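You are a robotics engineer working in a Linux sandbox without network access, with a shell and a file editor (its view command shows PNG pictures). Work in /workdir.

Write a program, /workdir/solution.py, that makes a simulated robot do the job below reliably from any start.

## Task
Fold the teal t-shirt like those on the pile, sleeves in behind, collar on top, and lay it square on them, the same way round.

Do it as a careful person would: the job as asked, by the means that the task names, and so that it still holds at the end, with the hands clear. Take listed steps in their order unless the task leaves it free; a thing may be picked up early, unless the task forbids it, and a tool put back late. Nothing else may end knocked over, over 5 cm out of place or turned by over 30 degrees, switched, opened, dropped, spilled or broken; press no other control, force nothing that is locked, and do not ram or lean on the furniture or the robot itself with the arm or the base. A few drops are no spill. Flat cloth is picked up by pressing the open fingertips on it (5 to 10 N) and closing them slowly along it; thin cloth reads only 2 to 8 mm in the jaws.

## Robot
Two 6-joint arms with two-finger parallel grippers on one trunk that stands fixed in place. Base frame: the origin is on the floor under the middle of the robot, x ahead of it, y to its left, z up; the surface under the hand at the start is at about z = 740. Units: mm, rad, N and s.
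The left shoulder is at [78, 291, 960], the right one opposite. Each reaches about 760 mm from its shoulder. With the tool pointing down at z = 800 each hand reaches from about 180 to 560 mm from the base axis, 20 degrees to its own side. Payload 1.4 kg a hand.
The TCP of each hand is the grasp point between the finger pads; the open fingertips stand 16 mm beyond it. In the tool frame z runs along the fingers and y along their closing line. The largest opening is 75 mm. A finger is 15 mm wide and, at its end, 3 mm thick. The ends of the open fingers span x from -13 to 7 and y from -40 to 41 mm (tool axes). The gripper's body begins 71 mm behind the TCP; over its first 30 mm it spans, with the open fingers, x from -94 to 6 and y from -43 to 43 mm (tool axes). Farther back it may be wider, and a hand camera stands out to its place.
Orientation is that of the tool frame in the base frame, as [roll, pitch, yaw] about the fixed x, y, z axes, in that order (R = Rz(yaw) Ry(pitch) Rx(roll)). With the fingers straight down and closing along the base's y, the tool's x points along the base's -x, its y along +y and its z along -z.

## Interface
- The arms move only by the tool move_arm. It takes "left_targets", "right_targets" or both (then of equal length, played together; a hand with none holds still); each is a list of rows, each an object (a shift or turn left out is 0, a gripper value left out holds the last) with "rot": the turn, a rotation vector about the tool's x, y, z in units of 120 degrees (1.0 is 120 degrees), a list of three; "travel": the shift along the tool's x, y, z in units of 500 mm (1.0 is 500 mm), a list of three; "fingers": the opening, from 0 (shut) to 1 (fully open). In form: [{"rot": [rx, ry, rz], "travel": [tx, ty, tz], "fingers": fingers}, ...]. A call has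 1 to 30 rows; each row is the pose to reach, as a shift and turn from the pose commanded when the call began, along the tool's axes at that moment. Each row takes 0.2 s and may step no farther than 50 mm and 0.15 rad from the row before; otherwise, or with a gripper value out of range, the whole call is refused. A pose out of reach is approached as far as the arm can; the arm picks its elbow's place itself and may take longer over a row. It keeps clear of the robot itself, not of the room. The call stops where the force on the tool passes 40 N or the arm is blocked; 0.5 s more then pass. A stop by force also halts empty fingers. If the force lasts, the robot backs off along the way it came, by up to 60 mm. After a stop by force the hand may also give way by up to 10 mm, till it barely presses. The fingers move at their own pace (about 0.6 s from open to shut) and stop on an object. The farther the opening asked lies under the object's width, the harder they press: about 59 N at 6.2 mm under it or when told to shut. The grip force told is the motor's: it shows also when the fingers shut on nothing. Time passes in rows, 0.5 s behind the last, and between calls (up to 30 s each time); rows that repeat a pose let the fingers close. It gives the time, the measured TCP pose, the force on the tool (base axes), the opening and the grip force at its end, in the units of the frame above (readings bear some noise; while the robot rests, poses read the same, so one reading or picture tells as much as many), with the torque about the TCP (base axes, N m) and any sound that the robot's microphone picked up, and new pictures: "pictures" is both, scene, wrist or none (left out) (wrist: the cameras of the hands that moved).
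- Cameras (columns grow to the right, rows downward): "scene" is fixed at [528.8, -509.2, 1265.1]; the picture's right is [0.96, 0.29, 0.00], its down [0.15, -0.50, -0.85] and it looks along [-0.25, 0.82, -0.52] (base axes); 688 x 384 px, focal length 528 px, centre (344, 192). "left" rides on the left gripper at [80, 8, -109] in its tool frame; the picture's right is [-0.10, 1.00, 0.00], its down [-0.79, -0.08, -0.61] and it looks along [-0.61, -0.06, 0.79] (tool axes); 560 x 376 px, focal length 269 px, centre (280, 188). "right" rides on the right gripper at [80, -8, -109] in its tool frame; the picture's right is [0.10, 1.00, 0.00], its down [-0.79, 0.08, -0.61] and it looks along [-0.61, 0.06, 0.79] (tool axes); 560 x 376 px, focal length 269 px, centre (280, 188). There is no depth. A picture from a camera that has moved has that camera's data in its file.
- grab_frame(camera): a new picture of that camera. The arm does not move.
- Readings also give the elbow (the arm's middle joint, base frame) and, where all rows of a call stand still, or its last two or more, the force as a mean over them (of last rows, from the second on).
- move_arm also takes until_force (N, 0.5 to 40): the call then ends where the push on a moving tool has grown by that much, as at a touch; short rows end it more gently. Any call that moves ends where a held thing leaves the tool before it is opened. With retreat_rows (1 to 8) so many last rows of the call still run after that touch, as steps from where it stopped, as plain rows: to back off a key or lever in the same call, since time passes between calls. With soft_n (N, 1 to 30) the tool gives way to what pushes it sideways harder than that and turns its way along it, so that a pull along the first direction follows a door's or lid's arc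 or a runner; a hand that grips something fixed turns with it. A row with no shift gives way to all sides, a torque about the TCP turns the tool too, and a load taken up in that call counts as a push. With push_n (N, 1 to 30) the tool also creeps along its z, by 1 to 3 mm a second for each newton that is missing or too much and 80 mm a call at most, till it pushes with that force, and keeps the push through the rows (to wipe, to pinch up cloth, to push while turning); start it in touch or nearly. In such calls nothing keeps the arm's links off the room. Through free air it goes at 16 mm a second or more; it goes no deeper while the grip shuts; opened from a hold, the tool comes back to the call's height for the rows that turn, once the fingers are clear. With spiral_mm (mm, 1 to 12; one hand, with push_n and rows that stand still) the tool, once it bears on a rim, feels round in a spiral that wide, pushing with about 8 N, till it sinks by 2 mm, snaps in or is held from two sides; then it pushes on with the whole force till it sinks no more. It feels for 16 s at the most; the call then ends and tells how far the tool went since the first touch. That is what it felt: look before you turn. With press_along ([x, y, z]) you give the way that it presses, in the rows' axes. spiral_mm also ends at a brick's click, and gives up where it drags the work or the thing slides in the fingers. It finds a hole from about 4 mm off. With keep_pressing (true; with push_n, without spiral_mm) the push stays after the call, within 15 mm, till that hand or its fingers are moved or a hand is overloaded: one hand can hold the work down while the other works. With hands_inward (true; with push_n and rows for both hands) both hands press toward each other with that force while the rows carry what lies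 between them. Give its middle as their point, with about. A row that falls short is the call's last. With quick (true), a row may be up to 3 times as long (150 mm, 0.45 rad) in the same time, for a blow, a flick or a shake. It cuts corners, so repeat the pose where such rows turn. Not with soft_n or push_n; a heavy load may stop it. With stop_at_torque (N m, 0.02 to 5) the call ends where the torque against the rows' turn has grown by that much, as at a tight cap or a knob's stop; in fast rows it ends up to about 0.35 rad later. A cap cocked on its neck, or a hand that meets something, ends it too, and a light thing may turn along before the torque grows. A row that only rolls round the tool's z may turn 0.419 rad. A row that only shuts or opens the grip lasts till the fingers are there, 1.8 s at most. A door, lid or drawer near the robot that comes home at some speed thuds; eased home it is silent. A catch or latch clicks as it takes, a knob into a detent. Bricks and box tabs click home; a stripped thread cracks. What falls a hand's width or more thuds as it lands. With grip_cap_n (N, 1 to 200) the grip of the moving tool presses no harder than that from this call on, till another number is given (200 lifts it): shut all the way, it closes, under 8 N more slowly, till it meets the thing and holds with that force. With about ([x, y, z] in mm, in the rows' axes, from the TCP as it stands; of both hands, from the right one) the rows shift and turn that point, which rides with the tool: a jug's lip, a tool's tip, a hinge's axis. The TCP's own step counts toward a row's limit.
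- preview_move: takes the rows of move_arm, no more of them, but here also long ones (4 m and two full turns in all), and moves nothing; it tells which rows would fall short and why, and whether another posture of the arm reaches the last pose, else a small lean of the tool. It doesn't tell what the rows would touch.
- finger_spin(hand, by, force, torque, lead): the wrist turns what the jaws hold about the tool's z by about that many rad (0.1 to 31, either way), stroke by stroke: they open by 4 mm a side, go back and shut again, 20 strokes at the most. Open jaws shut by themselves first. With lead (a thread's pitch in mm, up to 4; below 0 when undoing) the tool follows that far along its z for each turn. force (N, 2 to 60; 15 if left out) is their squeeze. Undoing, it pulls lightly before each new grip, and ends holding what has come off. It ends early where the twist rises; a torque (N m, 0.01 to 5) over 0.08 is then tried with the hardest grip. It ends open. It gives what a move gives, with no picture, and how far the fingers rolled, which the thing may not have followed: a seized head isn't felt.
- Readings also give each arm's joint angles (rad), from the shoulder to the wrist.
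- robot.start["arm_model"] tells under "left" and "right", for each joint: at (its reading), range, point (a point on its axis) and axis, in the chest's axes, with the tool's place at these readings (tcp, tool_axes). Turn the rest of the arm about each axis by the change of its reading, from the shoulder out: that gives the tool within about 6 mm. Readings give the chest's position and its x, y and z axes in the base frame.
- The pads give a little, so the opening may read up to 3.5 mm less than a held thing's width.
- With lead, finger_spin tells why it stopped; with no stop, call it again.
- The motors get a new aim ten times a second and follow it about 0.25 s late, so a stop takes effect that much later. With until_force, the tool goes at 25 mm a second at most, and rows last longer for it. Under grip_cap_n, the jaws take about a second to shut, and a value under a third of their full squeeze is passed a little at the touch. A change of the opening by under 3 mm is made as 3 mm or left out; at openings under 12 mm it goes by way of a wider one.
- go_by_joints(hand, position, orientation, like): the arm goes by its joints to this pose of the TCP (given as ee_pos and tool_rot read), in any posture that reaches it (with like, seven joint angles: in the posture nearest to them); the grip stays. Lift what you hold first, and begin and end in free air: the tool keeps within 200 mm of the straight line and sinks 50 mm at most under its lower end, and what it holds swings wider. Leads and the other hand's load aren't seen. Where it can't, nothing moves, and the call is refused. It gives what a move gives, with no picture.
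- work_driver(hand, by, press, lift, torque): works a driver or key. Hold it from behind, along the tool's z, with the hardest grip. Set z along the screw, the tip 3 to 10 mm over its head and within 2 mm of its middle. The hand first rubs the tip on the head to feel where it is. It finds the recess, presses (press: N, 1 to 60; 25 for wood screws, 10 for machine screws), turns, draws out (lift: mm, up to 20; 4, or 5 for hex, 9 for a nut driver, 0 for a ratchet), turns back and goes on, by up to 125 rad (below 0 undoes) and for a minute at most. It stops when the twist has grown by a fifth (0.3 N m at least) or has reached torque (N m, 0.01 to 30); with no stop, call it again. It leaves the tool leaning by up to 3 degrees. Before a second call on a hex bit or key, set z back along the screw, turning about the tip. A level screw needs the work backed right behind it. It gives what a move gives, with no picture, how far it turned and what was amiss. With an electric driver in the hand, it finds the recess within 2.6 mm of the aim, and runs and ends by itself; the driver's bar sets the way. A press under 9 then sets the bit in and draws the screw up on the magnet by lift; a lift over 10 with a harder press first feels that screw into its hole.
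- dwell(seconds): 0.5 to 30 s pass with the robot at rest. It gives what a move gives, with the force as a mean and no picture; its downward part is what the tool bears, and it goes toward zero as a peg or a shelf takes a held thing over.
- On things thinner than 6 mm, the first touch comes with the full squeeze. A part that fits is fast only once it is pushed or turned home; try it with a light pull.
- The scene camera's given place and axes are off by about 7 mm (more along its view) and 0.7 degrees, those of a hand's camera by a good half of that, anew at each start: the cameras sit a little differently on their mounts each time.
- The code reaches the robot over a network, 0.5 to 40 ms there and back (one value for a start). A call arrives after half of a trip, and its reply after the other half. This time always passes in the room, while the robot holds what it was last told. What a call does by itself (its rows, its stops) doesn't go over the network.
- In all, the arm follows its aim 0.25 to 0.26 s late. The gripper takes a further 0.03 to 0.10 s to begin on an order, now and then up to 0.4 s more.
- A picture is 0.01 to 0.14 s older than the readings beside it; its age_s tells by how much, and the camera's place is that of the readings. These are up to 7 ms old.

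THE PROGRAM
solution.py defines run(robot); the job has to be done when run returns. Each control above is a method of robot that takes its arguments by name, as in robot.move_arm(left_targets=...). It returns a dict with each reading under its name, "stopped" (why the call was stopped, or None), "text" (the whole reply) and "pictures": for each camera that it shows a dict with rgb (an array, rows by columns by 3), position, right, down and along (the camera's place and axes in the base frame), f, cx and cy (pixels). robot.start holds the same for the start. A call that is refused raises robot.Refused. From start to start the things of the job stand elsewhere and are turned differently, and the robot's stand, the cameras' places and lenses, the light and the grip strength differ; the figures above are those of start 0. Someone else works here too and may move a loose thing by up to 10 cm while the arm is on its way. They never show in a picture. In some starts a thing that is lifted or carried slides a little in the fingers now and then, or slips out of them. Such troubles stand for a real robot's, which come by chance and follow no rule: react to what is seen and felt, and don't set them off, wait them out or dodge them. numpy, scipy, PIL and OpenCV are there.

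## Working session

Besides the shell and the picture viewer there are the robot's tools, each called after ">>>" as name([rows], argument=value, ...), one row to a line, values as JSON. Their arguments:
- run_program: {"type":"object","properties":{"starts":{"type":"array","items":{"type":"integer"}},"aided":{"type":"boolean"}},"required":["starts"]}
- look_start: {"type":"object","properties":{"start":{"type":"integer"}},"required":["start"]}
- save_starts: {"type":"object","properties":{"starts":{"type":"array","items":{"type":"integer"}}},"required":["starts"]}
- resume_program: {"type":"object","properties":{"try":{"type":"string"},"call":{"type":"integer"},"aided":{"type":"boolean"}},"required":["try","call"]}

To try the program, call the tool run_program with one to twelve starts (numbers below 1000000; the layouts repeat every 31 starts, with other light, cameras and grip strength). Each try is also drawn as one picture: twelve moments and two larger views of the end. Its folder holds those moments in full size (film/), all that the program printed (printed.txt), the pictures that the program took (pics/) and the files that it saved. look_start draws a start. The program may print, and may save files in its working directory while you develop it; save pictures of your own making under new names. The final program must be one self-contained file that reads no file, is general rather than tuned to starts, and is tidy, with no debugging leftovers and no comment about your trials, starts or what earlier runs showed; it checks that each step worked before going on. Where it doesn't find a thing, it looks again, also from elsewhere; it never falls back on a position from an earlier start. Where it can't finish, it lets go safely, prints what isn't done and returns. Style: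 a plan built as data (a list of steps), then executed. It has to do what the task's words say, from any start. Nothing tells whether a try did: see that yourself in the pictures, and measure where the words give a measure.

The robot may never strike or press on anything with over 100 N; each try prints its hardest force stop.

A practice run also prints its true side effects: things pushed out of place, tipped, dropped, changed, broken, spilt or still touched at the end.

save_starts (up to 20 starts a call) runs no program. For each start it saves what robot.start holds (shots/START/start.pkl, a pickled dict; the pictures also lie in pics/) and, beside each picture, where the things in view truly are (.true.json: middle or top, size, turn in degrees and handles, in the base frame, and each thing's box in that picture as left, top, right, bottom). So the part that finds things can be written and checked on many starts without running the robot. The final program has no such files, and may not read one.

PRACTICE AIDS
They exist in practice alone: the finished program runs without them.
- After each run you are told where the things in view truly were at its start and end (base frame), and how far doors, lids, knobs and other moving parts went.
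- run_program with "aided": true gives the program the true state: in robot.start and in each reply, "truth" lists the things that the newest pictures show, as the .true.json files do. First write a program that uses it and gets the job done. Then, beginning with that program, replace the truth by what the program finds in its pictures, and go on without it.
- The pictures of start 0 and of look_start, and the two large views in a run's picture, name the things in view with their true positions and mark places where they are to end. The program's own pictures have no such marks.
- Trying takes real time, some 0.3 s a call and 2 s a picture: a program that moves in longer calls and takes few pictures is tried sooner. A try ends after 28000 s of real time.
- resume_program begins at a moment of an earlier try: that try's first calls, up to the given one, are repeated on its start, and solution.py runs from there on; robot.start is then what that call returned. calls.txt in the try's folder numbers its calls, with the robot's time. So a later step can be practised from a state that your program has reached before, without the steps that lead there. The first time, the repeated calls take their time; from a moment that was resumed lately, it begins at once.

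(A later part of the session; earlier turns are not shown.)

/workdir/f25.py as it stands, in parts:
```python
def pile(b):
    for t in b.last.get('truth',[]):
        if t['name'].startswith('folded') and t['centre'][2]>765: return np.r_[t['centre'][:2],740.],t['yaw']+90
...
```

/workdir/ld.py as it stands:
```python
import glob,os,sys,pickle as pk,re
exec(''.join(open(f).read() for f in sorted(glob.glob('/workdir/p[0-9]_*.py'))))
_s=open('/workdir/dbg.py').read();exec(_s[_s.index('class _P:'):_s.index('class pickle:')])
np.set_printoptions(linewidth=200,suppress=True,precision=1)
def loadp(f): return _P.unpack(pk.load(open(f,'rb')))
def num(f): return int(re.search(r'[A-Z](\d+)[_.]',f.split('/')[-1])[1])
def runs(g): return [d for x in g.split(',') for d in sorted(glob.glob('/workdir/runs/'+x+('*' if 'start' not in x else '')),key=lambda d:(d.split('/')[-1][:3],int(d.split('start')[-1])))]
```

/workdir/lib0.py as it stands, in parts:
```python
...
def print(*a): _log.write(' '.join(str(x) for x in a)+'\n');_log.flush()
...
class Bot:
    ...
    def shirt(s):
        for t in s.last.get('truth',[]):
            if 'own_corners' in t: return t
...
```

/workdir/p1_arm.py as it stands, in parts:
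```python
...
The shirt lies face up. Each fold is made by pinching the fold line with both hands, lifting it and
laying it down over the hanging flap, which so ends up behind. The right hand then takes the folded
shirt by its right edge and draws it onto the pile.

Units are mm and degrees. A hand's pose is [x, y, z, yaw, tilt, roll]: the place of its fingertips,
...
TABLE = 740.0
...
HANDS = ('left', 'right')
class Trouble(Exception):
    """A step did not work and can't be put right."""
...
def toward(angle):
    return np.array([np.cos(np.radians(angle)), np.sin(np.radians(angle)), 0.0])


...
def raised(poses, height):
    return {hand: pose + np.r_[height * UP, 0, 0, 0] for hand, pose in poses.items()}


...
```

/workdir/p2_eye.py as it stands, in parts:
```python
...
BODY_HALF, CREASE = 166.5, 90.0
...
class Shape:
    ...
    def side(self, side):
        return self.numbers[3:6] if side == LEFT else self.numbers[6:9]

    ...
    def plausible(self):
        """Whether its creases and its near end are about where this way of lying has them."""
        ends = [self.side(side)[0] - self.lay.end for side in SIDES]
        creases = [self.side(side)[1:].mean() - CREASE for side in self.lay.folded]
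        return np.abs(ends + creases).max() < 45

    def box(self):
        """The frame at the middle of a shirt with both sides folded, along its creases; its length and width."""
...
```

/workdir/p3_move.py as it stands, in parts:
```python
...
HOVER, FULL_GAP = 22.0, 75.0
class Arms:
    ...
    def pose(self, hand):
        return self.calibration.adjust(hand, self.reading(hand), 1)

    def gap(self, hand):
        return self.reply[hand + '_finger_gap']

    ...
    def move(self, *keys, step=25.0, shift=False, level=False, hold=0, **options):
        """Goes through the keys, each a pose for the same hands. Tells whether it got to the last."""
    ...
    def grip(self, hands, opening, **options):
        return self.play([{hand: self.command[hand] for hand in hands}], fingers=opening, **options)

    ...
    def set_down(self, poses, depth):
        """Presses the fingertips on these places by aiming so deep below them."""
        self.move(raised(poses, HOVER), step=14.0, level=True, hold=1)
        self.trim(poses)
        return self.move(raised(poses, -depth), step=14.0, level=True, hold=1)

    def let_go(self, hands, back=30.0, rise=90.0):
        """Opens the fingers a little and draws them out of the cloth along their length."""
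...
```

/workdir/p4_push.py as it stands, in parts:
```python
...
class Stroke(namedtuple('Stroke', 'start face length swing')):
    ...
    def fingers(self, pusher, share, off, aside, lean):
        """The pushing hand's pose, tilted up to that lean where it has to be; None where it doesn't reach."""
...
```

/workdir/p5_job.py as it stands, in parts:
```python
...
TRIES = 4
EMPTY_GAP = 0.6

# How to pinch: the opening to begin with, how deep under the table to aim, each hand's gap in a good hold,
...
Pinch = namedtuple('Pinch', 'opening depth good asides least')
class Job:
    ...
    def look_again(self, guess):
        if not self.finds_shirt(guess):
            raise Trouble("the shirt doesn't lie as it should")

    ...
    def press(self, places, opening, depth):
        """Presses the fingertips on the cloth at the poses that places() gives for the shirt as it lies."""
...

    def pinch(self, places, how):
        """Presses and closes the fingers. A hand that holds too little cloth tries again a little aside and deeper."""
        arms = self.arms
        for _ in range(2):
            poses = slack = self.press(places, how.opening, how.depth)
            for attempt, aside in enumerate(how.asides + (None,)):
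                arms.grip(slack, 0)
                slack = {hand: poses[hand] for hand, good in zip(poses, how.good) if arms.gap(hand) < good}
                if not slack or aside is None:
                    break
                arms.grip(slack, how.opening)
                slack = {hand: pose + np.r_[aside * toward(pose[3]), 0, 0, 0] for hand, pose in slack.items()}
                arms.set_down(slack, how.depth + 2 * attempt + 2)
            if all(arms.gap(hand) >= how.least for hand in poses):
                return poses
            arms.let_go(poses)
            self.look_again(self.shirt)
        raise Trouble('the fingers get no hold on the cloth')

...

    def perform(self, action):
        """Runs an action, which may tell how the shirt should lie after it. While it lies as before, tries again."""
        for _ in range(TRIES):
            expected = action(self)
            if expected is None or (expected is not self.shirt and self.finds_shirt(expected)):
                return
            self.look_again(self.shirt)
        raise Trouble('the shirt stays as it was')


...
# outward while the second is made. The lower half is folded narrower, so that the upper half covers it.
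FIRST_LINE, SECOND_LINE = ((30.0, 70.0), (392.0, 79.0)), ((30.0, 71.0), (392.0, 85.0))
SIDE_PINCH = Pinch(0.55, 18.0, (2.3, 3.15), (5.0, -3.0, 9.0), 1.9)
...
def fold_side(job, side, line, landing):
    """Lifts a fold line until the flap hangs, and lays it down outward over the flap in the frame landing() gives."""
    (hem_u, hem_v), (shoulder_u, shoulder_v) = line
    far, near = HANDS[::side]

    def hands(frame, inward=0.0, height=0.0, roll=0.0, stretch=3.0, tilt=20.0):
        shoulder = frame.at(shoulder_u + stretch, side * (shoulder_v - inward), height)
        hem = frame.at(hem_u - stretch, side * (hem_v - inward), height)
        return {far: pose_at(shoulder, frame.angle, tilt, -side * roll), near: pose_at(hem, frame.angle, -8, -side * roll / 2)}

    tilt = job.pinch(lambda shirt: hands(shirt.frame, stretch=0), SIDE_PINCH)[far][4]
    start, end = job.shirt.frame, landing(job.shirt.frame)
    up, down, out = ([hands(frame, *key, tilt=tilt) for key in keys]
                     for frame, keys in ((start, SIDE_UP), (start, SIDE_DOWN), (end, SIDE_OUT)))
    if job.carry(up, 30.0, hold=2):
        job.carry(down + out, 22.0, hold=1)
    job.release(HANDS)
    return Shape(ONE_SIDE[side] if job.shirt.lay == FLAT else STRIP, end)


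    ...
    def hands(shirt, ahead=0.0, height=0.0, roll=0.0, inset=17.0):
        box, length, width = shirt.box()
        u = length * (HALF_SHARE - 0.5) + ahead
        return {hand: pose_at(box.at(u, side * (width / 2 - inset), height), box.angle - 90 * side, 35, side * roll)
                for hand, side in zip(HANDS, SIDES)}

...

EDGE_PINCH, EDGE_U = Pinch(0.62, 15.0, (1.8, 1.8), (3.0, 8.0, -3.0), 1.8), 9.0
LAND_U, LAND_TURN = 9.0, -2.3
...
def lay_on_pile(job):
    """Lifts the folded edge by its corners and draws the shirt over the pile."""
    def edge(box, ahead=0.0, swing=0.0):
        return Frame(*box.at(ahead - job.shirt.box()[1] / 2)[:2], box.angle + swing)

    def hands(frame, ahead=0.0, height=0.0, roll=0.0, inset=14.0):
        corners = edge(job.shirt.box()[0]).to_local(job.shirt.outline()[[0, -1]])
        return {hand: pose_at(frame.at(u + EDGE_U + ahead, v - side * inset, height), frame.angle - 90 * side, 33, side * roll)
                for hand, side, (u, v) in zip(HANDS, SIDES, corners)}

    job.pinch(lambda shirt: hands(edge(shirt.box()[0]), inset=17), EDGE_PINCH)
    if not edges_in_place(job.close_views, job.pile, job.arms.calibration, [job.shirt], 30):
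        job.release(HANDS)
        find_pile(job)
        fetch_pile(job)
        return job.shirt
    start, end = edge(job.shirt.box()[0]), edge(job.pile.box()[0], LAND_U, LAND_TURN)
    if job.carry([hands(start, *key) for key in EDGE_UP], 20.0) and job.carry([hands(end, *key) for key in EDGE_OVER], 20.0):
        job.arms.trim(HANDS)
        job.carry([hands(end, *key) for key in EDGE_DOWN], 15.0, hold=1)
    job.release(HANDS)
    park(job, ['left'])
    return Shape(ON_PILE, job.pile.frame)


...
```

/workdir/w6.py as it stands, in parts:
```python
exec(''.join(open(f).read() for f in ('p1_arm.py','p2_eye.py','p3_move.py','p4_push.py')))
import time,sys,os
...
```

```bash
cd /workdir; python3 z14.py 063+064 F 1; sed -n '/STEP F/,$p' runs/064_start102/log.txt | cut -c1-250 | head -70; python3 tv.py '064*' F 1.5
```

```text
063_start93 [ 74.   75.8  89.1  86.    1.6 219.  187.1  28.8 -55.9 776. ]
063_start94 [ 72.1  76.   97.  100.4   8.9 220.5 170.2  19.  -46.5 776. ]
063_start95 [ 79.9  80.7  93.1  92.6   3.3 222.  179.6  32.5 -52.4 774. ]
063_start96 [ 73.1  77.4  91.1  87.1   0.4 218.3 169.4  15.4 -57.3 783. ]
063_start97 [ 78.5  81.5  86.8  98.3  16.7 216.6 156.2  31.9 -58.7 780. ]
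063_start98 [ 76.2  81.5  93.2  89.1   2.1 221.8 167.5  27.6 -52.9 776. ]
063_start99 [ 79.3  80.5  97.6  95.4   1.7 216.9 169.1  39.3 -49.1 776. ]
63_start100 [ 78.5  79.7  93.   91.4   3.7 220.6 169.6  30.6 -61.6 774. ]
63_start101 [ 80.5  81.2  92.   89.9   1.  213.6 163.4  29.  -55.5 778. ]
63_start102 [ 75.5  78.5  92.1  94.9   1.8 224.8 167.8  24.6 -56.9 779. ]
63_start103 [ 81.4  84.3  88.4  86.1   3.5 214.  165.   26.3 -63.8 781. ]
63_start104 [ 79.2  83.6  88.4  92.3   3.2 223.5 174.7  34.  -42.1 776. ]
063 12 near/nearpic/far/hem/|skew|/len/hemlen/hemcorner/sleeve/top
  mean [ 77.3  80.   91.8  92.    4.  219.3 170.   28.2 -54.4 777.4]
  sd   [2.9 2.6 3.2 4.5 4.4 3.4 7.5 6.2 5.9 2.7]
064_start93 [ 76.1  76.6  89.1  88.5   4.6 225.1 184.3  20.9 -57.2 773. ]
064_start94 [ 78.1  80.1  96.6  98.8   4.6 218.8 177.2  27.5 -24.  771. ]
064_start95 [ 75.4  78.8  80.3  89.3   6.5 217.3 163.9  13.6 -58.1 781. ]
064_start96 [ 79.   83.6  95.4  91.9   0.8 217.3 167.7  23.2 -49.  774. ]
064_start97 [ 79.3  76.9  88.1  93.8   3.4 214.9 158.4  19.3 -54.8 777. ]
064_start98 [ 78.6  83.  100.   96.3   1.5 215.  168.6  22.6 -38.4 775. ]
064_start99 [ 75.6  78.1  89.3  92.1   6.5 214.2 153.3  20.2 -51.8 780. ]
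64_start100 [ 75.   80.8  92.5  94.9   4.8 220.  173.   30.  -55.5 780. ]
64_start101 [ 79.1  83.1  94.5  95.5   1.5 220.5 181.7  30.2 -42.5 773. ]
64_start103 [ 75.7  82.6  91.1  95.    4.8 223.8 167.1  27.1 -56.2 775. ]
64_start104 [ 78.5  84.1  98.6  96.4   3.2 222.5 167.7  29.1 -41.2 772. ]
064 11 near/nearpic/far/hem/|skew|/len/hemlen/hemcorner/sleeve/top
  mean [ 77.3  80.7  92.3  93.9   3.8 219.  169.4  24.  -48.1 775.5]
  sd   [ 1.6  2.6  5.3  3.   1.8  3.5  8.9  5.  10.1  3.3]
STEP F fold the lower half behind
   c33 t82   | l 420,69,841,-91,35,-0 lag -6,2,1,-0,-0,-0 F-6,4,1 g46.7 | r 423,-63,841,90,35,0 lag -3,-2,1,0,0,0 F-5,-2,1 g47.0
   c34 t83 [F0]  | l 427,66,789,-91,35,0 lag 0,-1,6,-0,0,0 F-3,1,3 g46.7 | r 428,-60,789,90,36,-1 lag 2,1,6,0,1,-1 F0,-0,2 g47.0
  undisturbed True
   c35 t84   | l 428,67,761,-91,35,0 lag 2,-1,5,-0,0,1 F-2,1,0 g46.7 | r 425,-62,760,89,35,0 lag 1,0,4,0,0,-0 F-3,-0,2 g47.0
   c36 t86   | l 429,62,745,-90,37,0 lag 5,-7,25,-0,2,1 F-5,3,11 g46.7 | r 435,-55,747,89,37,-1 lag 10,7,27,0,2,-2 F-4,-3,12 g46.1
   c37 t91   | l 437,56,745,-90,38,1 lag 12,-12,26,-0,3,2 F-2,2,10 g5.5 | r 438,-50,747,90,38,-2 lag 14,12,26,0,4,-2 F-3,-2,10 g4.9
  NOTE 38 ['stopped in row 11 (right hand): the force on the tool passed its limit at 40 N (the readings are from after the stop); the commanded pose is now the measured one']
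   c38 t94   | l 498,68,889,-90,35,5 lag 0,0,0,0,0,0 F-4,1,-0 g3.2 | r 504,-59,894,89,36,-7 lag 0,0,0,0,0,0 F-4,-1,-1 g4.9
   c39 t96   | l 497,69,805,-90,35,4 lag 1,-1,5,-0,0,-0 F-1,0,2 g3.2 | r 505,-60,808,89,36,-7 lag 2,-1,8,-0,0,-0 F-8,-1,1 g4.9
   c40 t102   | l 498,69,805,-90,35,4 lag 2,-1,5,-0,0,0 F-1,-0,2 g22.3 | r 505,-61,807,89,37,-7 lag 2,-2,7,-0,0,-0 F-3,-1,0 g22.9
   c41 t103   | l 495,88,818,-89,34,3 lag 1,1,-6,0,-1,-1 F2,-2,-2 g22.3 | r 503,-79,818,89,36,-6 lag 3,-2,-5,-0,-0,0 F2,1,-1 g22.9
   c42 t104   | l 493,89,904,-89,34,3 lag -1,2,-10,0,-1,-1 F-0,-1,-3 g22.3 | r 501,-81,905,89,35,-6 lag 0,-3,-8,-0,-1,1 F-6,-2,-2 g22.9
   c43 t106 [F1]  | l 303,154,1026,-60,19,-0 lag 2,-1,-4,-0,-1,-0 F2,1,-1 g75.1 | r 306,-158,1025,60,19,0 lag 5,-0,-4,-0,-0,0 F2,-1,-0 g74.8
  locate 3 [164.  123.1 -16.2 214.9  62.1  93.4 205.5 103.5 136.6] m0.38 box [473.2  11.  -16.5 235.8 197.8]
   c44 t108 [F2]  | l 220,85,1051,-25,20,-1 lag 1,-0,-1,-0,-0,-0 F0,2,-2 g75.1 | r 235,-89,1042,25,17,1 lag 3,-1,1,0,0,0 F-1,-1,-2 g74.8
  locate 6 [157.6 110.7 -12.4 248.2   5.8  90.6 204.6 103.7 151. ] m0.40 box [477.6   0.1  -7.5 220.4 175.5]
   c45 t110 [F3]  | l 319,134,1069,-45,17,0 lag 1,2,-0,0,-0,0 F-3,0,-4 g75.1 | r 321,-134,1066,44,19,-1 lag 3,-2,0,-1,-0,-1 F-2,-2,-3 g74.8
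  locate 9 [157.8 112.9 -12.6 253.4   2.9  92.8 204.5 104.3 151.3] m0.40 box [478.5   0.4  -6.9 218.1 175.7]
   c46 t111 [F4]  | l 352,158,1034,-60,19,0 lag -1,2,5,0,0,0 F-0,-0,2 g75.1 | r 357,-159,1033,59,19,-0 lag 3,-3,5,-1,-0,-0 F1,1,2 g74.8
  locate 3 [172.  -16.8   3.5   3.1  92.2  96.3  18.7 124.6  82.2] m0.56 box [400.3  -7.7   6.5 435.7 197.6]
   c47 t113 [F5]  | l 275,85,1050,-26,19,-1 lag 2,-0,-3,-0,-1,0 F0,1,-1 g75.1 | r 288,-89,1040,25,17,0 lag 3,-3,1,-0,0,0 F-2,-2,-2 g74.8
  locate 6 [171.7  -7.4   2.    3.1  99.5  96.5  19.7 145.7  80.8] m0.60 box [400.5  -6.8   6.1 435.7 211.3]
   c48 t115 [F6]  | l 319,132,1067,-45,17,0 lag 1,0,-2,0,-0,0 F-2,1,-3 g75.1 | r 321,-134,1064,44,19,-1 lag 2,-2,-2,-1,-0,-0 F-2,-0,-2 g74.8
  locate 9 [171.8  -3.5   1.5   3.1 107.3  96.3  20.2 154.8  80.1] m0.61 box [400.8  -5.3   5.7 435.5 219.2]
   c49 t118   | l 368,86,839,-84,35,-1 lag -2,1,-1,0,-0,-1 F-4,2,2 g47.0 | r 390,-102,842,96,35,-0 lag 1,-2,3,-0,0,0 F-1,-1,1 g46.7
   c50 t119 [F7]  | l 374,83,788,-84,35,0 lag 3,-1,4,0,0,0 F0,0,2 g47.0 | r 395,-100,790,96,36,-1 lag 5,-1,7,-0,1,-1 F0,-0,1 g46.7
  undisturbed False
   c51 t120   | l 370,197,865,-84,34,-1 lag -1,2,-6,0,-1,-1 F3,-0,-2 g47.0 | r 389,-213,866,95,35,1 lag -0,-4,-3,-1,-0,1 F-1,0,-1 g46.7
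   c52 t122 [F8]  | l 310,158,1029,-60,19,-0 lag 3,-1,-0,-0,-0,0 F-1,1,-3 g75.1 | r 309,-154,1030,60,19,0 lag 2,-0,2,-0,0,0 F-2,-1,-2 g74.8
  locate 3 [171.    1.7   0.7   3.2 111.9  95.3  20.7 169.4  79.1] m0.55 box [400.1  -5.6   5.6 435.6 227.8]
   c53 t124 [F9]  | l 227,90,1050,-25,20,-1 lag 2,1,-2,0,-0,-0 F-0,2,-2 g75.1 | r 241,-85,1041,25,17,0 lag 2,-0,1,-0,0,0 F-2,-2,-2 g74.8
  locate 6 [171.3   3.4   0.5   3.2 117.5  95.4  21.  175.7  78.7] m0.59 box [400.5  -4.8   5.5 435.5 233.7]
   c54 t126 [F10]  | l 319,132,1070,-44,17,0 lag 1,-0,1,1,-0,0 F-3,2,-3 g75.1 | r 320,-135,1066,44,19,-1 lag 2,-3,0,-1,0,-0 F-3,-1,-3 g74.8
  locate 9 [171.5   4.7   0.4   3.4 128.4  94.6  21.1 178.2  78.8] m0.61 box [400.7  -2.2   4.8 435.  240. ]
   c55 t129   | l 370,102,840,-85,35,-0 lag -2,3,0,-0,-0,-0 F-4,1,0 g47.0 | r 391,-110,843,95,35,-1 lag 2,-3,4,-0,1,-1 F-1,-1,2 g46.7
   c56 t130 [F11]  | l 376,99,788,-85,35,0 lag 5,0,4,0,0,1 F-0,1,2 g47.0 | r 393,-108,790,95,36,-1 lag 4,-1,7,-0,1,-1 F-0,-0,2 g46.7
  undisturbed False
   c57 t132   | l 370,100,762,-85,35,0 lag 4,2,5,-0,0,1 F-1,1,2 g47.0 | r 388,-107,759,95,35,0 lag 4,-1,5,-0,1,-1 F-1,-0,1 g46.7
   c58 t133   | l 371,99,741,-85,35,-0 lag 3,2,21,0,1,0 F-8,6,19 g46.4 | r 391,-106,746,94,35,0 lag 6,-1,26,-1,1,-0 F-4,-5,16 g46.4
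  NOTE 59 ['stopped in row 1 (right hand): the force on the tool passed its limit at 40 N (the readings are from after the stop); the commanded pose is now the measured one']
   c59 t134   | l 374,98,743,-84,36,-0 lag 0,0,0,0,0,0 F-0,1,2 g0.0 | r 393,-106,747,94,36,0 lag 0,0,0,0,0,0 F1,-1,-0 g0.0
   c60 t135   | l 377,98,744,-84,36,0 lag 2,-1,0,0,0,1 F-0,-0,2 g47.0 | r 395,-106,746,94,36,0 lag 1,0,-0,0,-0,-0 F0,-1,0 g46.1
   c61 t136   | l 365,94,750,-85,35,-1 lag -3,2,-7,-0,-0,-0 F0,0,-3 g47.0 | r 387,-101,752,95,35,-0 lag 2,-0,-5,0,0,-1 F5,1,-3 g46.1
   c62 t137   | l 372,91,742,-85,36,-0 lag -2,-1,13,0,0,-0 F-5,4,12 g46.7 | r 391,-100,746,95,36,-1 lag 5,2,19,-0,1,-1 F-5,-4,12 g46.4
   c63 t139   | l 374,90,742,-85,36,0 lag 0,-2,13,0,1,-0 F-5,3,11 g0.0 | r 393,-99,746,94,36,-0 lag 7,3,19,-0,1,-1 F-1,-4,12 g0.0
   c64 t140   | l 393,91,745,-85,36,4 lag 19,-1,15,1,1,4 F-2,4,8 g46.7 | r 414,-98,748,94,36,-5 lag 29,4,20,-1,2,-6 F-1,-3,9 g46.7
   c65 t141   | l 373,100,764,-85,34,1 lag -0,-0,-5,0,-1,0 F2,-2,-1 g46.7 | r 389,-109,761,95,35,1 lag 2,0,-5,-0,-0,-0 F2,-0,-2 g46.7
   c66 t143   | l 375,99,742,-85,37,-0 lag 3,-3,16,0,1,0 F-4,4,14 g46.4 | r 391,-107,746,94,37,-0 lag 5,3,21,-0,2,-0 F-4,-4,14 g47.0
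   c67 t144   | l 376,98,742,-85,37,0 lag 5,-4,16,0,2,0 F-5,3,12 g0.0 | r 393,-108,746,94,37,-0 lag 6,3,21,-1,2,-0 F-3,-3,12 g0.0
   c68 t145   | l 398,99,744,-84,37,5 lag 26,-3,19,1,1,5 F-2,3,10 g46.4 | r 413,-106,748,94,37,-5 lag 27,4,22,-1,2,-5 F0,-3,11 g46.1
   c69 t147   | l 372,93,759,-85,35,-0 lag -1,3,-8,-0,-1,-0 F-0,-0,-2 g46.7 | r 387,-101,759,95,35,-0 lag 1,-2,-6,0,-0,-0 F1,-0,-2 g46.4
   c70 t148   | l 379,87,743,-85,36,1 lag 6,0,16,0,0,1 F-2,4,12 g46.7 | r 393,-97,746,94,36,-1 lag 7,-1,21,-1,0,-1 F-4,-5,15 g46.4
   c71 t149   | l 378,85,743,-85,37,1 lag 6,-2,16,0,1,1 F-1,4,12 g0.0 | r 394,-96,746,93,36,-0 lag 7,-0,21,-1,1,-1 F-2,-5,15 g0.0
   c72 t150   | l 388,85,743,-84,37,3 lag 15,-1,17,1,1,3 F-2,5,10 g22.0 | r 403,-95,746,94,36,-2 lag 16,0,21,-1,1,-2 F-1,-5,13 g22.0
   c73 t151   | l 369,103,744,-85,36,-0 lag -2,-1,-7,-0,-1,-0 F1,0,-3 g22.0 | r 398,-105,747,95,36,-1 lag 9,8,-2,0,1,-2 F5,2,-1 g22.0
   c74 t152   | l 370,104,834,-85,36,-0 lag -1,-0,-7,-0,-1,-0 F-0,-1,-2 g22.0 | r 386,-111,831,95,36,1 lag -3,1,-7,0,0,0 F3,1,-3 g22.0
   c75 t154 [F12]  | l 307,163,1025,-60,19,0 lag 0,1,-5,-0,0,0 F0,-0,-1 g75.1 | r 307,-148,1020,60,19,-0 lag 1,2,-9,0,-0,-0 F-2,-1,-3 g74.8
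  locate 3 [171.1   7.4   0.    3.7 144.4  93.2  21.3 182.7  79. ] m0.57 box [400.4   1.6   3.5 434.3 249.6]
   c76 t156 [F13]  | l 224,92,1051,-25,20,-0 lag -1,-1,-1,-0,1,0 F-0,2,-2 g75.1 | r 235,-80,1036,25,18,0 lag -3,0,-4,1,1,-0 F-1,-2,-3 g74.8
  locate 6 [171.5   9.5  -0.2   4.2 160.3  91.8  21.5 187.   79. ] m0.60 box [400.9   5.3   2.4 433.6 259. ]
   c77 t160   | l 377,114,843,-88,35,1 lag 2,-3,3,-0,0,1 F-1,2,2 g47.0 | r 385,-105,841,93,35,-1 lag 0,3,1,0,0,-1 F-2,-2,1 g46.7
   c78 t161 [F14]  | l 378,113,787,-88,35,1 lag 3,-4,4,-0,0,1 F-1,-0,2 g47.0 | r 388,-104,787,93,35,-1 lag 3,4,4,0,0,-1 F-2,-0,3 g46.7
  undisturbed False
   c79 t162   | l 374,225,862,-88,35,-1 lag -2,-2,-8,-0,-0,-1 F3,1,-1 g47.0 | r 384,-217,862,92,34,0 lag -1,1,-7,-0,-1,0 F-1,-0,-0 g46.7
   c80 t164 [F15]  | l 307,165,1026,-60,20,0 lag 1,-0,-3,-0,1,1 F-2,0,-2 g75.1 | r 305,-147,1026,60,20,-1 lag -1,0,-2,0,1,-1 F-1,-2,-2 g74.8
  locate 3 [170.9   9.7  -0.3   4.7 175.6  91.   21.5 186.3  78.7] m0.60 box [400.5   9.1   1.3 433.1 265.8]
   c81 t167   | l 376,122,843,-89,35,1 lag -2,-3,3,-0,0,1 F-2,2,-0 g47.0 | r 381,-104,843,91,35,-1 lag -2,3,4,0,0,-1 F-1,-1,3 g46.7
   c82 t168 [F16]  | l 378,121,788,-89,35,1 lag 1,-3,4,-0,0,1 F-0,-0,0 g47.0 | r 382,-104,787,91,35,-1 lag -0,3,4,0,0,-1 F1,-0,1 g46.7
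  undisturbed False
```

View /workdir/pics/m.png

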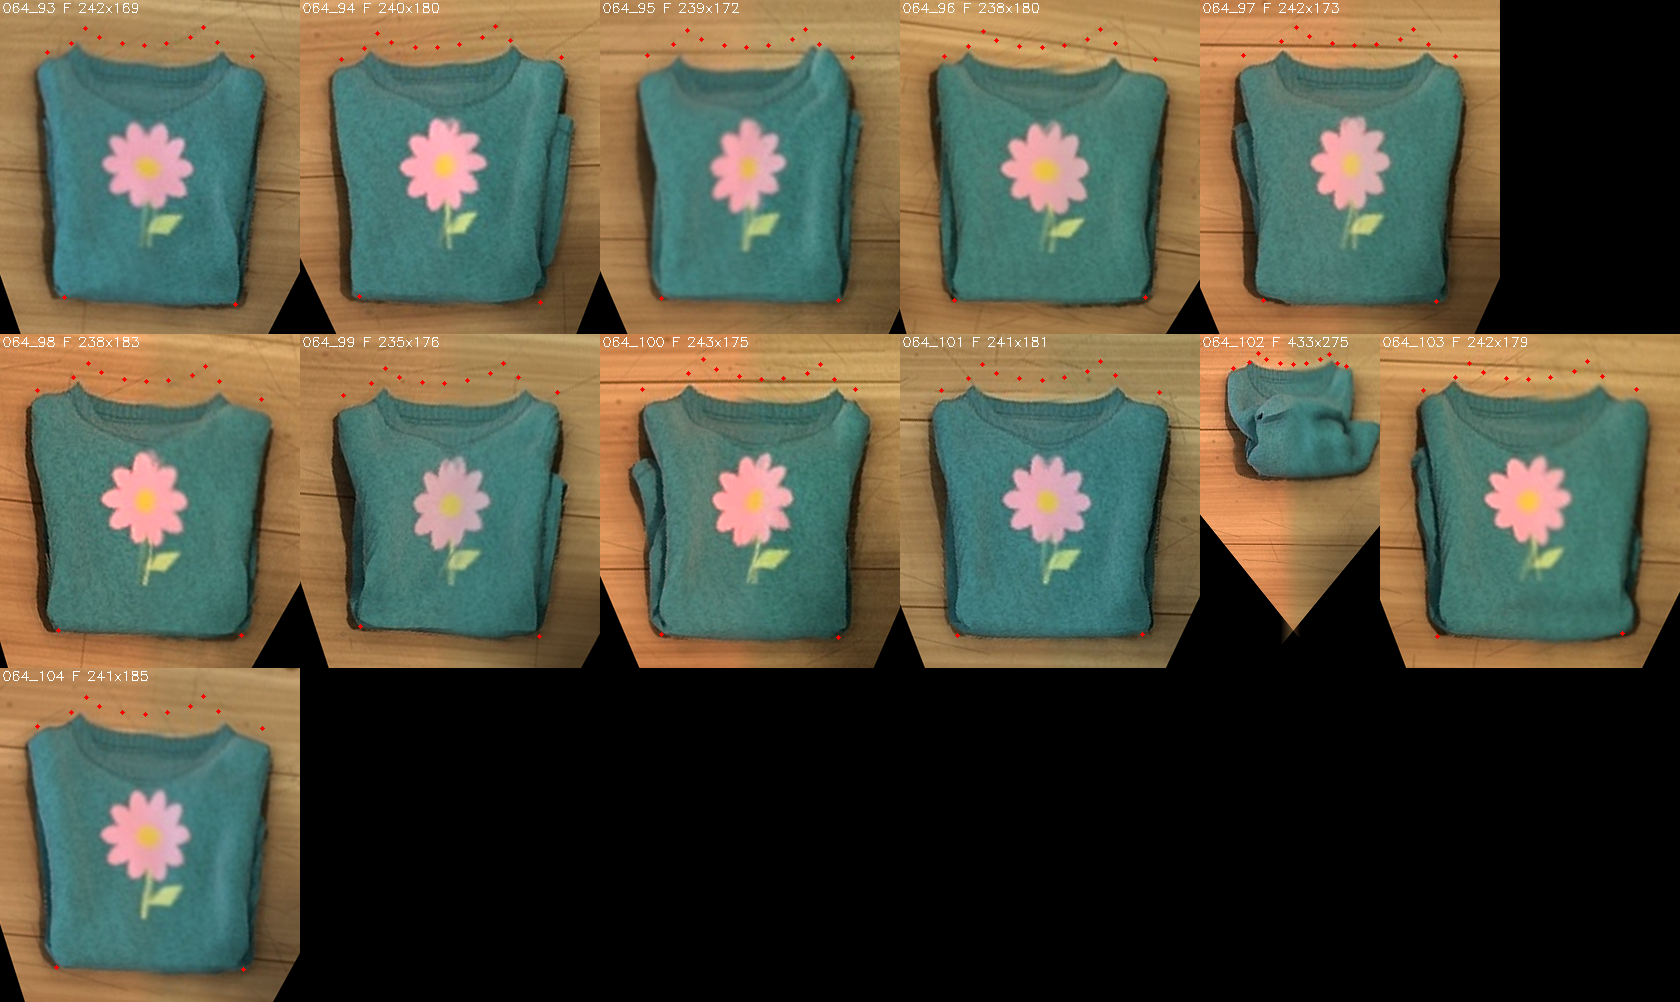

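```bash
cd /workdir; for d in runs/05[89]_* runs/06[0-3]_*; do [ -f $d/log.txt ] && awk -v d=$d '/^STEP/{s=$2} /NOTE/{print d,s,substr($0,1,170); getline; print "      ",substr($0,1,200)}' $d/log.txt; done | grep -v '^runs/059' | head -90
```

```text
runs/058_start13 I   NOTE 64 ['stopped in row 16 (right hand): the force on the tool passed its limit at 40 N (the readings are from after the stop); the commanded pose is now the measured 
          c64 t149   | r 287,-331,745,-105,-5,3 lag 0,0,0,0,0,0 F-0,-0,1 g75.1
runs/058_start13 I   NOTE 74 ['stopped in row 8 (right hand): the force on the tool passed its limit at 40 N (the readings are from after the stop); the commanded pose is now the measured o
          c74 t170   | r 293,-322,749,69,24,-4 lag 0,0,0,0,0,0 F-1,-1,1 g75.1
runs/058_start19 J   NOTE 115 ['stopped in row 4 (right hand): the force on the tool passed its limit at 40 N (the readings are from after the stop); the commanded pose is now the measured 
          c115 t250   | l 525,65,745,-89,33,1 lag 0,0,0,0,0,0 F2,-0,0 g46.8 | r 524,-81,746,91,33,-0 lag 0,0,0,0,0,0 F0,-1,0 g47.1
runs/058_start26 K   NOTE 137 ['stopped in row 3 (right hand): the force on the tool passed its limit at 40 N (the readings are from after the stop); the commanded pose is now the measured 
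          c137 t313   | r 530,-161,741,98,-8,0 lag 0,0,0,0,0,0 F-1,0,0 g74.6
runs/058_start30 J   NOTE 116 ["left hand out of reach, approached as far as the arm can: row 1 (row 1: the arm can't take that pose from this posture; short by 0.0 mm and 0.07 rad)"]
          c116 t252   | l 560,74,746,-93,35,4 lag 0,0,0,0,0,0 F2,-0,0 g46.2
runs/058_start30 K   NOTE 141 ['stopped in row 7 (left hand): the force on the tool passed its limit at 42 N (the readings are from after the stop); the commanded pose is now the measured o
          c141 t305   | l 362,134,743,-83,21,-1 lag 0,0,0,0,0,0 F2,1,5 g74.9
runs/058_start30 K   NOTE 161 ['stopped in row 17 (right hand): the force on the tool passed its limit at 40 N (the readings are from after the stop); the commanded pose is now the measured
          c161 t353   | r 430,-201,757,86,-3,-3 lag 0,0,0,0,0,0 F-2,-1,0 g74.9
runs/058_start9 I   NOTE 71 ['stopped in row 3 (right hand): the force on the tool passed its limit at 40 N (the readings are from after the stop); the commanded pose is now the measured o
          c71 t162   | r 455,-472,740,-74,-8,-0 lag 0,0,0,0,0,0 F-0,0,-0 g74.9
runs/060_start38 I   NOTE 83 ['stopped in row 10 (right hand): the force on the tool passed its limit at 40 N (the readings are from after the stop); the commanded pose is now the measured 
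          c83 t219   | r 378,-322,740,-99,-8,0 lag 0,0,0,0,0,0 F-0,-1,0 g75.0
runs/060_start38 K   NOTE 130 ['stopped in row 13 (right hand): the force on the tool passed its limit at 40 N (the readings are from after the stop); the commanded pose is now the measured
          c130 t343   | r 351,-454,740,83,-7,3 lag 0,0,0,0,0,0 F-0,1,1 g4.2
runs/060_start44 I   NOTE 63 ['stopped in row 11 (right hand): the force on the tool passed its limit at 40 N (the readings are from after the stop); the commanded pose is now the measured 
          c63 t145   | r 313,-462,741,-80,-7,0 lag 0,0,0,0,0,0 F-0,0,1 g74.8
runs/062_start3 D   NOTE 78 ["left hand out of reach, approached as far as the arm can: row 3 (row 3: the arm would meet the robot's body; short by 15.0 mm and 0.0 rad)"]
          c78 t157  TIGHT2 | l 173,125,782,2,-30,-1 lag 0,0,0,0,0,0 F-2,-0,-1 g4.2 | r 210,-91,793,9,-22,1 lag 0,0,0,0,0,0 F2,1,-2 g3.2
runs/062_start34 D   NOTE 50 ['stopped in row 3 (right hand): the force on the tool passed its limit at 40 N (the readings are from after the stop); the commanded pose is now the measured o
          c50 t93   | l 188,110,743,7,-30,-1 lag 0,0,0,0,0,0 F1,-1,-2 g4.2 | r 224,-76,742,10,-18,1 lag 0,0,0,0,0,0 F2,0,0 g3.6
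runs/062_start34 D   NOTE 101 ["left hand out of reach, approached as far as the arm can: row 3 (row 3: the arm would meet the robot's body; short by 12.0 mm and 0.0 rad)"]
          c101 t169  TIGHT-2 | l 171,122,784,1,-16,-0 lag 0,0,0,0,0,0 F1,-1,-2 g3.3 | r 210,-90,793,11,-21,0 lag 0,0,0,0,0,0 F1,0,-2 g2.4
runs/062_start55 D   NOTE 68 ["right hand out of reach, approached as far as the arm can: row 4 (row 4: the arm would meet the robot's body; short by 6.0 mm and 0.0 rad)"]
          c68 t134  TIGHT-8 | l 178,34,765,0,-19,-0 lag 0,0,0,0,0,0 F-0,2,2 g31.2 | r 171,-191,768,-2,-17,-0 lag 0,0,0,0,0,0 F1,-1,1 g31.0
runs/062_start55 D   NOTE 71 ["right hand out of reach, approached as far as the arm can: row 2 (row 2: the arm would meet the robot's body; short by 26.0 mm and 0.0 rad)"]
          c71 t140  TIGHT-8 | l 173,34,769,1,-20,-0 lag 0,0,0,0,0,0 F2,-2,-2 g4.4 | r 159,-187,746,-3,-19,0 lag 0,0,0,0,0,0 F2,0,-1 g0.0
runs/062_start55 D   NOTE 78 ["right hand out of reach, approached as far as the arm can: row 2 (row 2: the arm would meet the robot's body; short by 15.0 mm and 0.0 rad)"]
          c78 t149  TIGHT-12 | l 171,27,766,0,-21,-0 lag 0,0,0,0,0,0 F4,-3,-3 g4.4 | r 165,-180,756,-2,-19,1 lag 0,0,0,0,0,0 F2,0,-2 g2.0
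runs/062_start55 D   NOTE 85 ["right hand out of reach, approached as far as the arm can: row 2 (row 2: the arm would meet the robot's body; short by 4.0 mm and 0.0 rad)"]
          c85 t159  TIGHT-5 | l 170,29,764,1,-32,-1 lag 0,0,0,0,0,0 F3,-1,-2 g4.6 | r 162,-181,762,-2,-29,1 lag 0,0,0,0,0,0 F1,0,-3 g1.8
runs/062_start55 D   NOTE 89 ["right hand out of reach, approached as far as the arm can: row 3 (row 3: the arm would meet the robot's body; short by 10.0 mm and 0.0 rad)"]
          c89 t164  TIGHT-25 | l 177,41,786,-1,-9,0 lag 0,0,0,0,0,0 F1,0,2 g41.6 | r 178,-194,788,-1,-10,-1 lag 0,0,0,0,0,0 F1,-0,2 g40.8
runs/062_start55 D   NOTE 90 ["left hand out of reach, approached as far as the arm can: row 1 (row 1: the arm would meet the robot's body; short by 5.0 mm and 0.0 rad)", "right hand out of
          c90 t165  TIGHT-25 | l 174,41,779,0,-10,0 lag 0,0,0,0,0,0 F1,0,2 g41.6 | r 178,-194,788,-1,-10,-1 lag 0,0,0,0,0,0 F1,-1,2 g40.8
runs/062_start55 D   NOTE 92 ["left hand out of reach, approached as far as the arm can: row 1 (row 1: the arm would meet the robot's body; short by 14.0 mm and 0.017 rad)", "right hand out
          c92 t167  TIGHT-25 | l 174,42,778,0,-10,1 lag 0,0,0,0,0,0 F0,1,2 g0.0 | r 177,-194,788,-1,-10,-1 lag 0,0,0,0,0,0 F1,-1,1 g0.0
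runs/062_start55 D   NOTE 93 ["left hand out of reach, approached as far as the arm can: row 1 (row 1: the arm would meet the robot's body; short by 16.0 mm and 0.017 rad)", "right hand out
          c93 t168  TIGHT-25 | l 174,42,778,0,-10,1 lag 0,0,0,0,0,0 F1,2,1 g0.0 | r 177,-194,788,-1,-10,-1 lag 0,0,0,0,0,0 F-0,-1,1 g0.0
runs/062_start64 D   NOTE 86 ['stopped in row 3 (left hand): the force on the tool passed its limit at 40 N (the readings are from after the stop); the commanded pose is now the measured on
          c86 t157   | l 232,70,741,-5,-14,0 lag 0,0,0,0,0,0 F1,-0,1 g3.7 | r 215,-132,747,-5,-18,1 lag 0,0,0,0,0,0 F1,1,-0 g2.3
runs/062_start73 D   NOTE 43 ['stopped in row 3 (right hand): the force on the tool passed its limit at 40 N (the readings are from after the stop); the commanded pose is now the measured o
          c43 t96   | l 189,131,745,2,-31,-2 lag 0,0,0,0,0,0 F-0,-1,-0 g4.0 | r 204,-91,743,2,-24,1 lag 0,0,0,0,0,0 F0,0,1 g2.6
```

```bash
cd /workdir; python3 - <<'E'
s=open('p5_job.py').read()
def rep(a,b):
    global s
    assert s.count(a)==1,a
    s=s.replace(a,b)
rep("EMPTY_GAP = 0.6\n","EMPTY_GAP, WIDEST_HOLD = 0.6, 15.0\n")
a=s.index("    def pinch(self");b=s.index("    def perform(self")
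s=s[:a]+'''    def holds(self, hand, least=EMPTY_GAP):
        return least <= self.arms.gap(hand) < WIDEST_HOLD

    def pinch(self, places, how):
        """Presses and closes the fingers. A hand that holds too little cloth tries again a little aside and deeper."""
        arms = self.arms
        for _ in range(2):
            poses = slack = self.press(places, how.opening, how.depth)
            for attempt, aside in enumerate(how.asides + (None,)):
                arms.grip(slack, 0)
                slack = {hand: poses[hand] for hand, good in zip(poses, how.good) if not self.holds(hand, good)}
                if not slack or aside is None:
                    break
                arms.grip(slack, how.opening)
                arms.move(raised(slack, HOVER + self.shirt.lay.thickness), level=True)
                slack = {hand: pose + np.r_[aside * toward(pose[3]), 0, 0, 0] for hand, pose in slack.items()}
                arms.set_down(slack, how.depth + 2 * attempt + 2)
            if all(self.holds(hand, how.least) for hand in poses):
                return poses
            arms.let_go(poses)
            self.look_again(self.shirt)
        raise Trouble('the fingers get no hold on the cloth')

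    def carry(self, keys, step, **options):
        """Moves both hands with cloth in their jaws, going on after a stop. Tells whether the cloth is still there."""
        for _ in range(TRIES):
            through = self.arms.move(*keys, step=step, fingers=0, **options)
            held = all(self.holds(hand) for hand in HANDS)
            if through or not held:
                break
            nearest = np.argmin([np.linalg.norm((key['left'] - self.arms.pose('left'))[:3]) for key in keys])
            keys = keys[nearest + 1:] or keys[-1:]
        return held

    def release(self, hands=HANDS):
        """Lets go; a hand that still holds the cloth up lowers it first."""
        poses = {hand: self.arms.pose(hand) for hand in hands if self.holds(hand)}
        lowered = {hand: np.r_[pose[:2], TABLE + 65, pose[3:]] for hand, pose in poses.items() if pose[2] > TABLE + 75}
        if lowered:
            self.arms.move(lowered, step=15.0)
        self.arms.let_go(hands)

'''+s[b:]
s=s.replace("job.release(HANDS)","job.release()")
rep("((30.0, 70.0), (392.0, 79.0)), ((30.0, 71.0), (392.0, 85.0))","((30.0, 72.0), (392.0, 79.0)), ((30.0, 73.0), (392.0, 84.0))")
rep("Pinch(0.62, 15.0, (1.8, 1.8), (3.0, 8.0, -3.0), 1.8)","Pinch(0.62, 15.0, (3.0, 3.0), (7.0, 12.0, 3.0), 1.8)")
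rep("""    def hands(frame, ahead=0.0, height=0.0, roll=0.0, inset=14.0):
        corners""","""    def hands(frame, ahead=0.0, height=0.0, roll=0.0, inset=17.0):
        corners""")
rep("hands(edge(shirt.box()[0]), inset=17)","hands(edge(shirt.box()[0]), inset=20)")
open('p5_job.py','w').write(s)
s=open('p2_eye.py').read()
rep("""        creases = [self.side(side)[1:].mean() - CREASE for side in self.lay.folded]
""","""        creases = [crease - CREASE for side in self.lay.folded for crease in self.side(side)[1:]]
""")
open('p2_eye.py','w').write(s)
s=open('p1_arm.py').read()
rep('''laying it down over the hanging flap, which so ends up behind. The right hand then takes the folded
shirt by its right edge and draws it onto the pile.
''','''laying it down over the hanging flap, which so ends up behind. As only the right hand reaches the
pile, that hand slides the folded shirt ahead and pushes the pile in front of it. Both hands draw the
shirt onto the pile by its folded edge, and the right hand pushes the pile back to its place.
''')
open('p1_arm.py','w').write(s)
E
python3 - <<'E'
import re,glob,ast
src=''.join(open(f).read() for f in sorted(glob.glob('/workdir/p[0-9]_*.py')))
t=ast.parse(src);names=set()
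for n in ast.walk(t):
    if isinstance(n,(ast.FunctionDef,ast.ClassDef)): names.add(n.name)
    if isinstance(n,ast.Name) and isinstance(n.ctx,ast.Store): names.add(n.id)
    if isinstance(n,ast.Attribute) and isinstance(n.ctx,ast.Store): names.add(n.attr)
    if isinstance(n,ast.arg): names.add(n.arg)
print([n for n in names if len(re.findall(r'\b'+n+r'\b',src))<2]); print(re.findall(r'.*crease\(.*',src))
print(max(len(l) for l in src.split('\n')),sum(len(l)>125 for l in src.split('\n')))
E
python3 - <<'E'
import sys;sys.argv=['x']
exec(open('/workdir/ld.py').read())
for d in runs('060,061,063'):
    for f in glob.glob(d+'/fit_*.pkl'):
        sh=loadp(f)[-1]
        if sh.lay.folded and sh.match>.45:
            m=max(abs(c-CREASE) for s in sh.lay.folded for c in sh.side(s)[1:])
            if m>28: print(f[-30:],sh.numbers,'%.2f'%sh.match)
E
```

```text
['run']
['    def crease(self, side, u):']
135 8
ir/runs/060_start40/fit_J7.pkl [  54.5 -121.4    7.6  228.6   98.9  119.1  226.9   66.2   84.9] 0.89
ir/runs/060_start47/fit_J9.pkl [  42.5 -115.6    3.   214.4   87.4  122.6  220.8   78.    68.7] 0.87
ir/runs/060_start48/fit_K2.pkl [  42.  -365.5  -28.5  226.    83.9   95.   217.5   85.9  121.3] 0.89
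ir/runs/060_start48/fit_B1.pkl [  23.7 -400.8  -19.9  216.5   79.9   56.3  216.8  100.8  123.7] 0.87
ir/runs/060_start48/fit_B0.pkl [  17.7 -401.1  -15.5  216.3   67.6   25.   217.    90.    90. ] 0.46
ir/runs/060_start53/fit_K2.pkl [ 210.1 -431.8   49.3  227.    85.3   84.8  214.8   90.9  118.1] 0.85
ir/runs/060_start53/fit_K8.pkl [ 183.4 -274.     5.4  223.9   91.8   86.3  212.8   88.   119.4] 0.93
ir/runs/060_start57/fit_K5.pkl [ 178.2 -302.5   -1.7  225.7   89.4   61.1  221.5   91.6  118.6] 0.66
ir/runs/060_start57/fit_K2.pkl [ 193.2 -407.4   41.4  223.8   78.    82.7  220.3   99.7  118.5] 0.78
ir/runs/060_start59/fit_I0.pkl [ 111.7 -532.8    2.7  232.    83.1   88.4  228.3  159.4  140.7] 0.89
ir/runs/060_start59/fit_K8.pkl [ 162.  -751.3   31.1  227.9   87.2   84.3  213.9   76.6  119.3] 0.93
ir/runs/060_start59/fit_I5.pkl [ 57.  -30.8   0.8 223.2  87.5  97.1 235.9 150.4 136.8] 0.89
ir/runs/060_start59/fit_I3.pkl [ 57.9 -30.3   1.3 226.2  88.9  97.1 229.6 153.7 139. ] 0.86
ir/runs/060_start59/fit_I2.pkl [ 107.8 -527.4    1.3  227.3   73.5   80.8  225.4  170.1  145.2] 0.73
r/runs/060_start59/fit_K11.pkl [ 168.7 -784.5   27.8  227.5   88.2   83.4  214.9   76.7  118.5] 0.92
ir/runs/061_start62/fit_K2.pkl [  68.6 -426.9   -5.2  215.7   86.    81.7  206.5   84.6  118.6] 0.88
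ir/runs/061_start72/fit_K2.pkl [  65.5 -272.6   -7.9  212.2   88.1   99.5  208.8   73.3  119.3] 0.84
ir/runs/061_start72/fit_D1.pkl [225.  -28.6   2.7   3.4  90.   90.    3.1  61.4  78.7] 0.94
ir/runs/061_start78/fit_J3.pkl [  54.9 -141.4    4.9  209.1   77.9  124.2  220.5   84.3   76.7] 0.70
ir/runs/061_start78/fit_D1.pkl [236.1  43.9  -2.5  -2.8  59.5  73.8  17.1  90.   90. ] 0.86
ir/runs/061_start81/fit_J3.pkl [  54.6 -117.5    8.5  215.9   93.2  118.4  212.2   73.8   98.7] 0.90
ir/runs/061_start90/fit_K8.pkl [ 170.5 -746.4   23.2  216.6   99.8  119.3  220.6   81.2   95.4] 0.93
r/runs/061_start90/fit_K11.pkl [ 150.7 -707.2   10.5  217.9   98.4  118.6  218.9   81.1   97. ] 0.93
ir/runs/063_start93/fit_D1.pkl [222.4 -40.4   3.9   2.7  90.   90.    7.3  59.3  85.6] 0.93
ir/runs/063_start94/fit_D1.pkl [226.6  46.2  -4.9   8.2  57.1  69.9   5.5  90.   90. ] 0.93
ir/runs/063_start95/fit_D1.pkl [227.6  27.7  -2.2   4.9  60.2  84.4   6.8  90.   90. ] 0.95
ir/runs/063_start96/fit_D1.pkl [219.  -33.7   3.5   4.5  90.   90.    7.9  58.1  82.5] 0.93
ir/runs/063_start98/fit_D1.pkl [220.1 -29.7   3.5   3.3  90.   90.    5.2  61.9  82.2] 0.96
ir/runs/063_start99/fit_J3.pkl [  81.9 -122.1    8.2  216.7   85.7  122.6  217.3   89.7   97.2] 0.92
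r/runs/063_start101/fit_D1.pkl [219.5 -32.1   3.4   4.   90.   90.    9.2  60.6  84.3] 0.96
r/runs/063_start103/fit_D1.pkl [219.4 -28.8   2.8   2.2  90.   90.    5.1  61.5  76.5] 0.94
```

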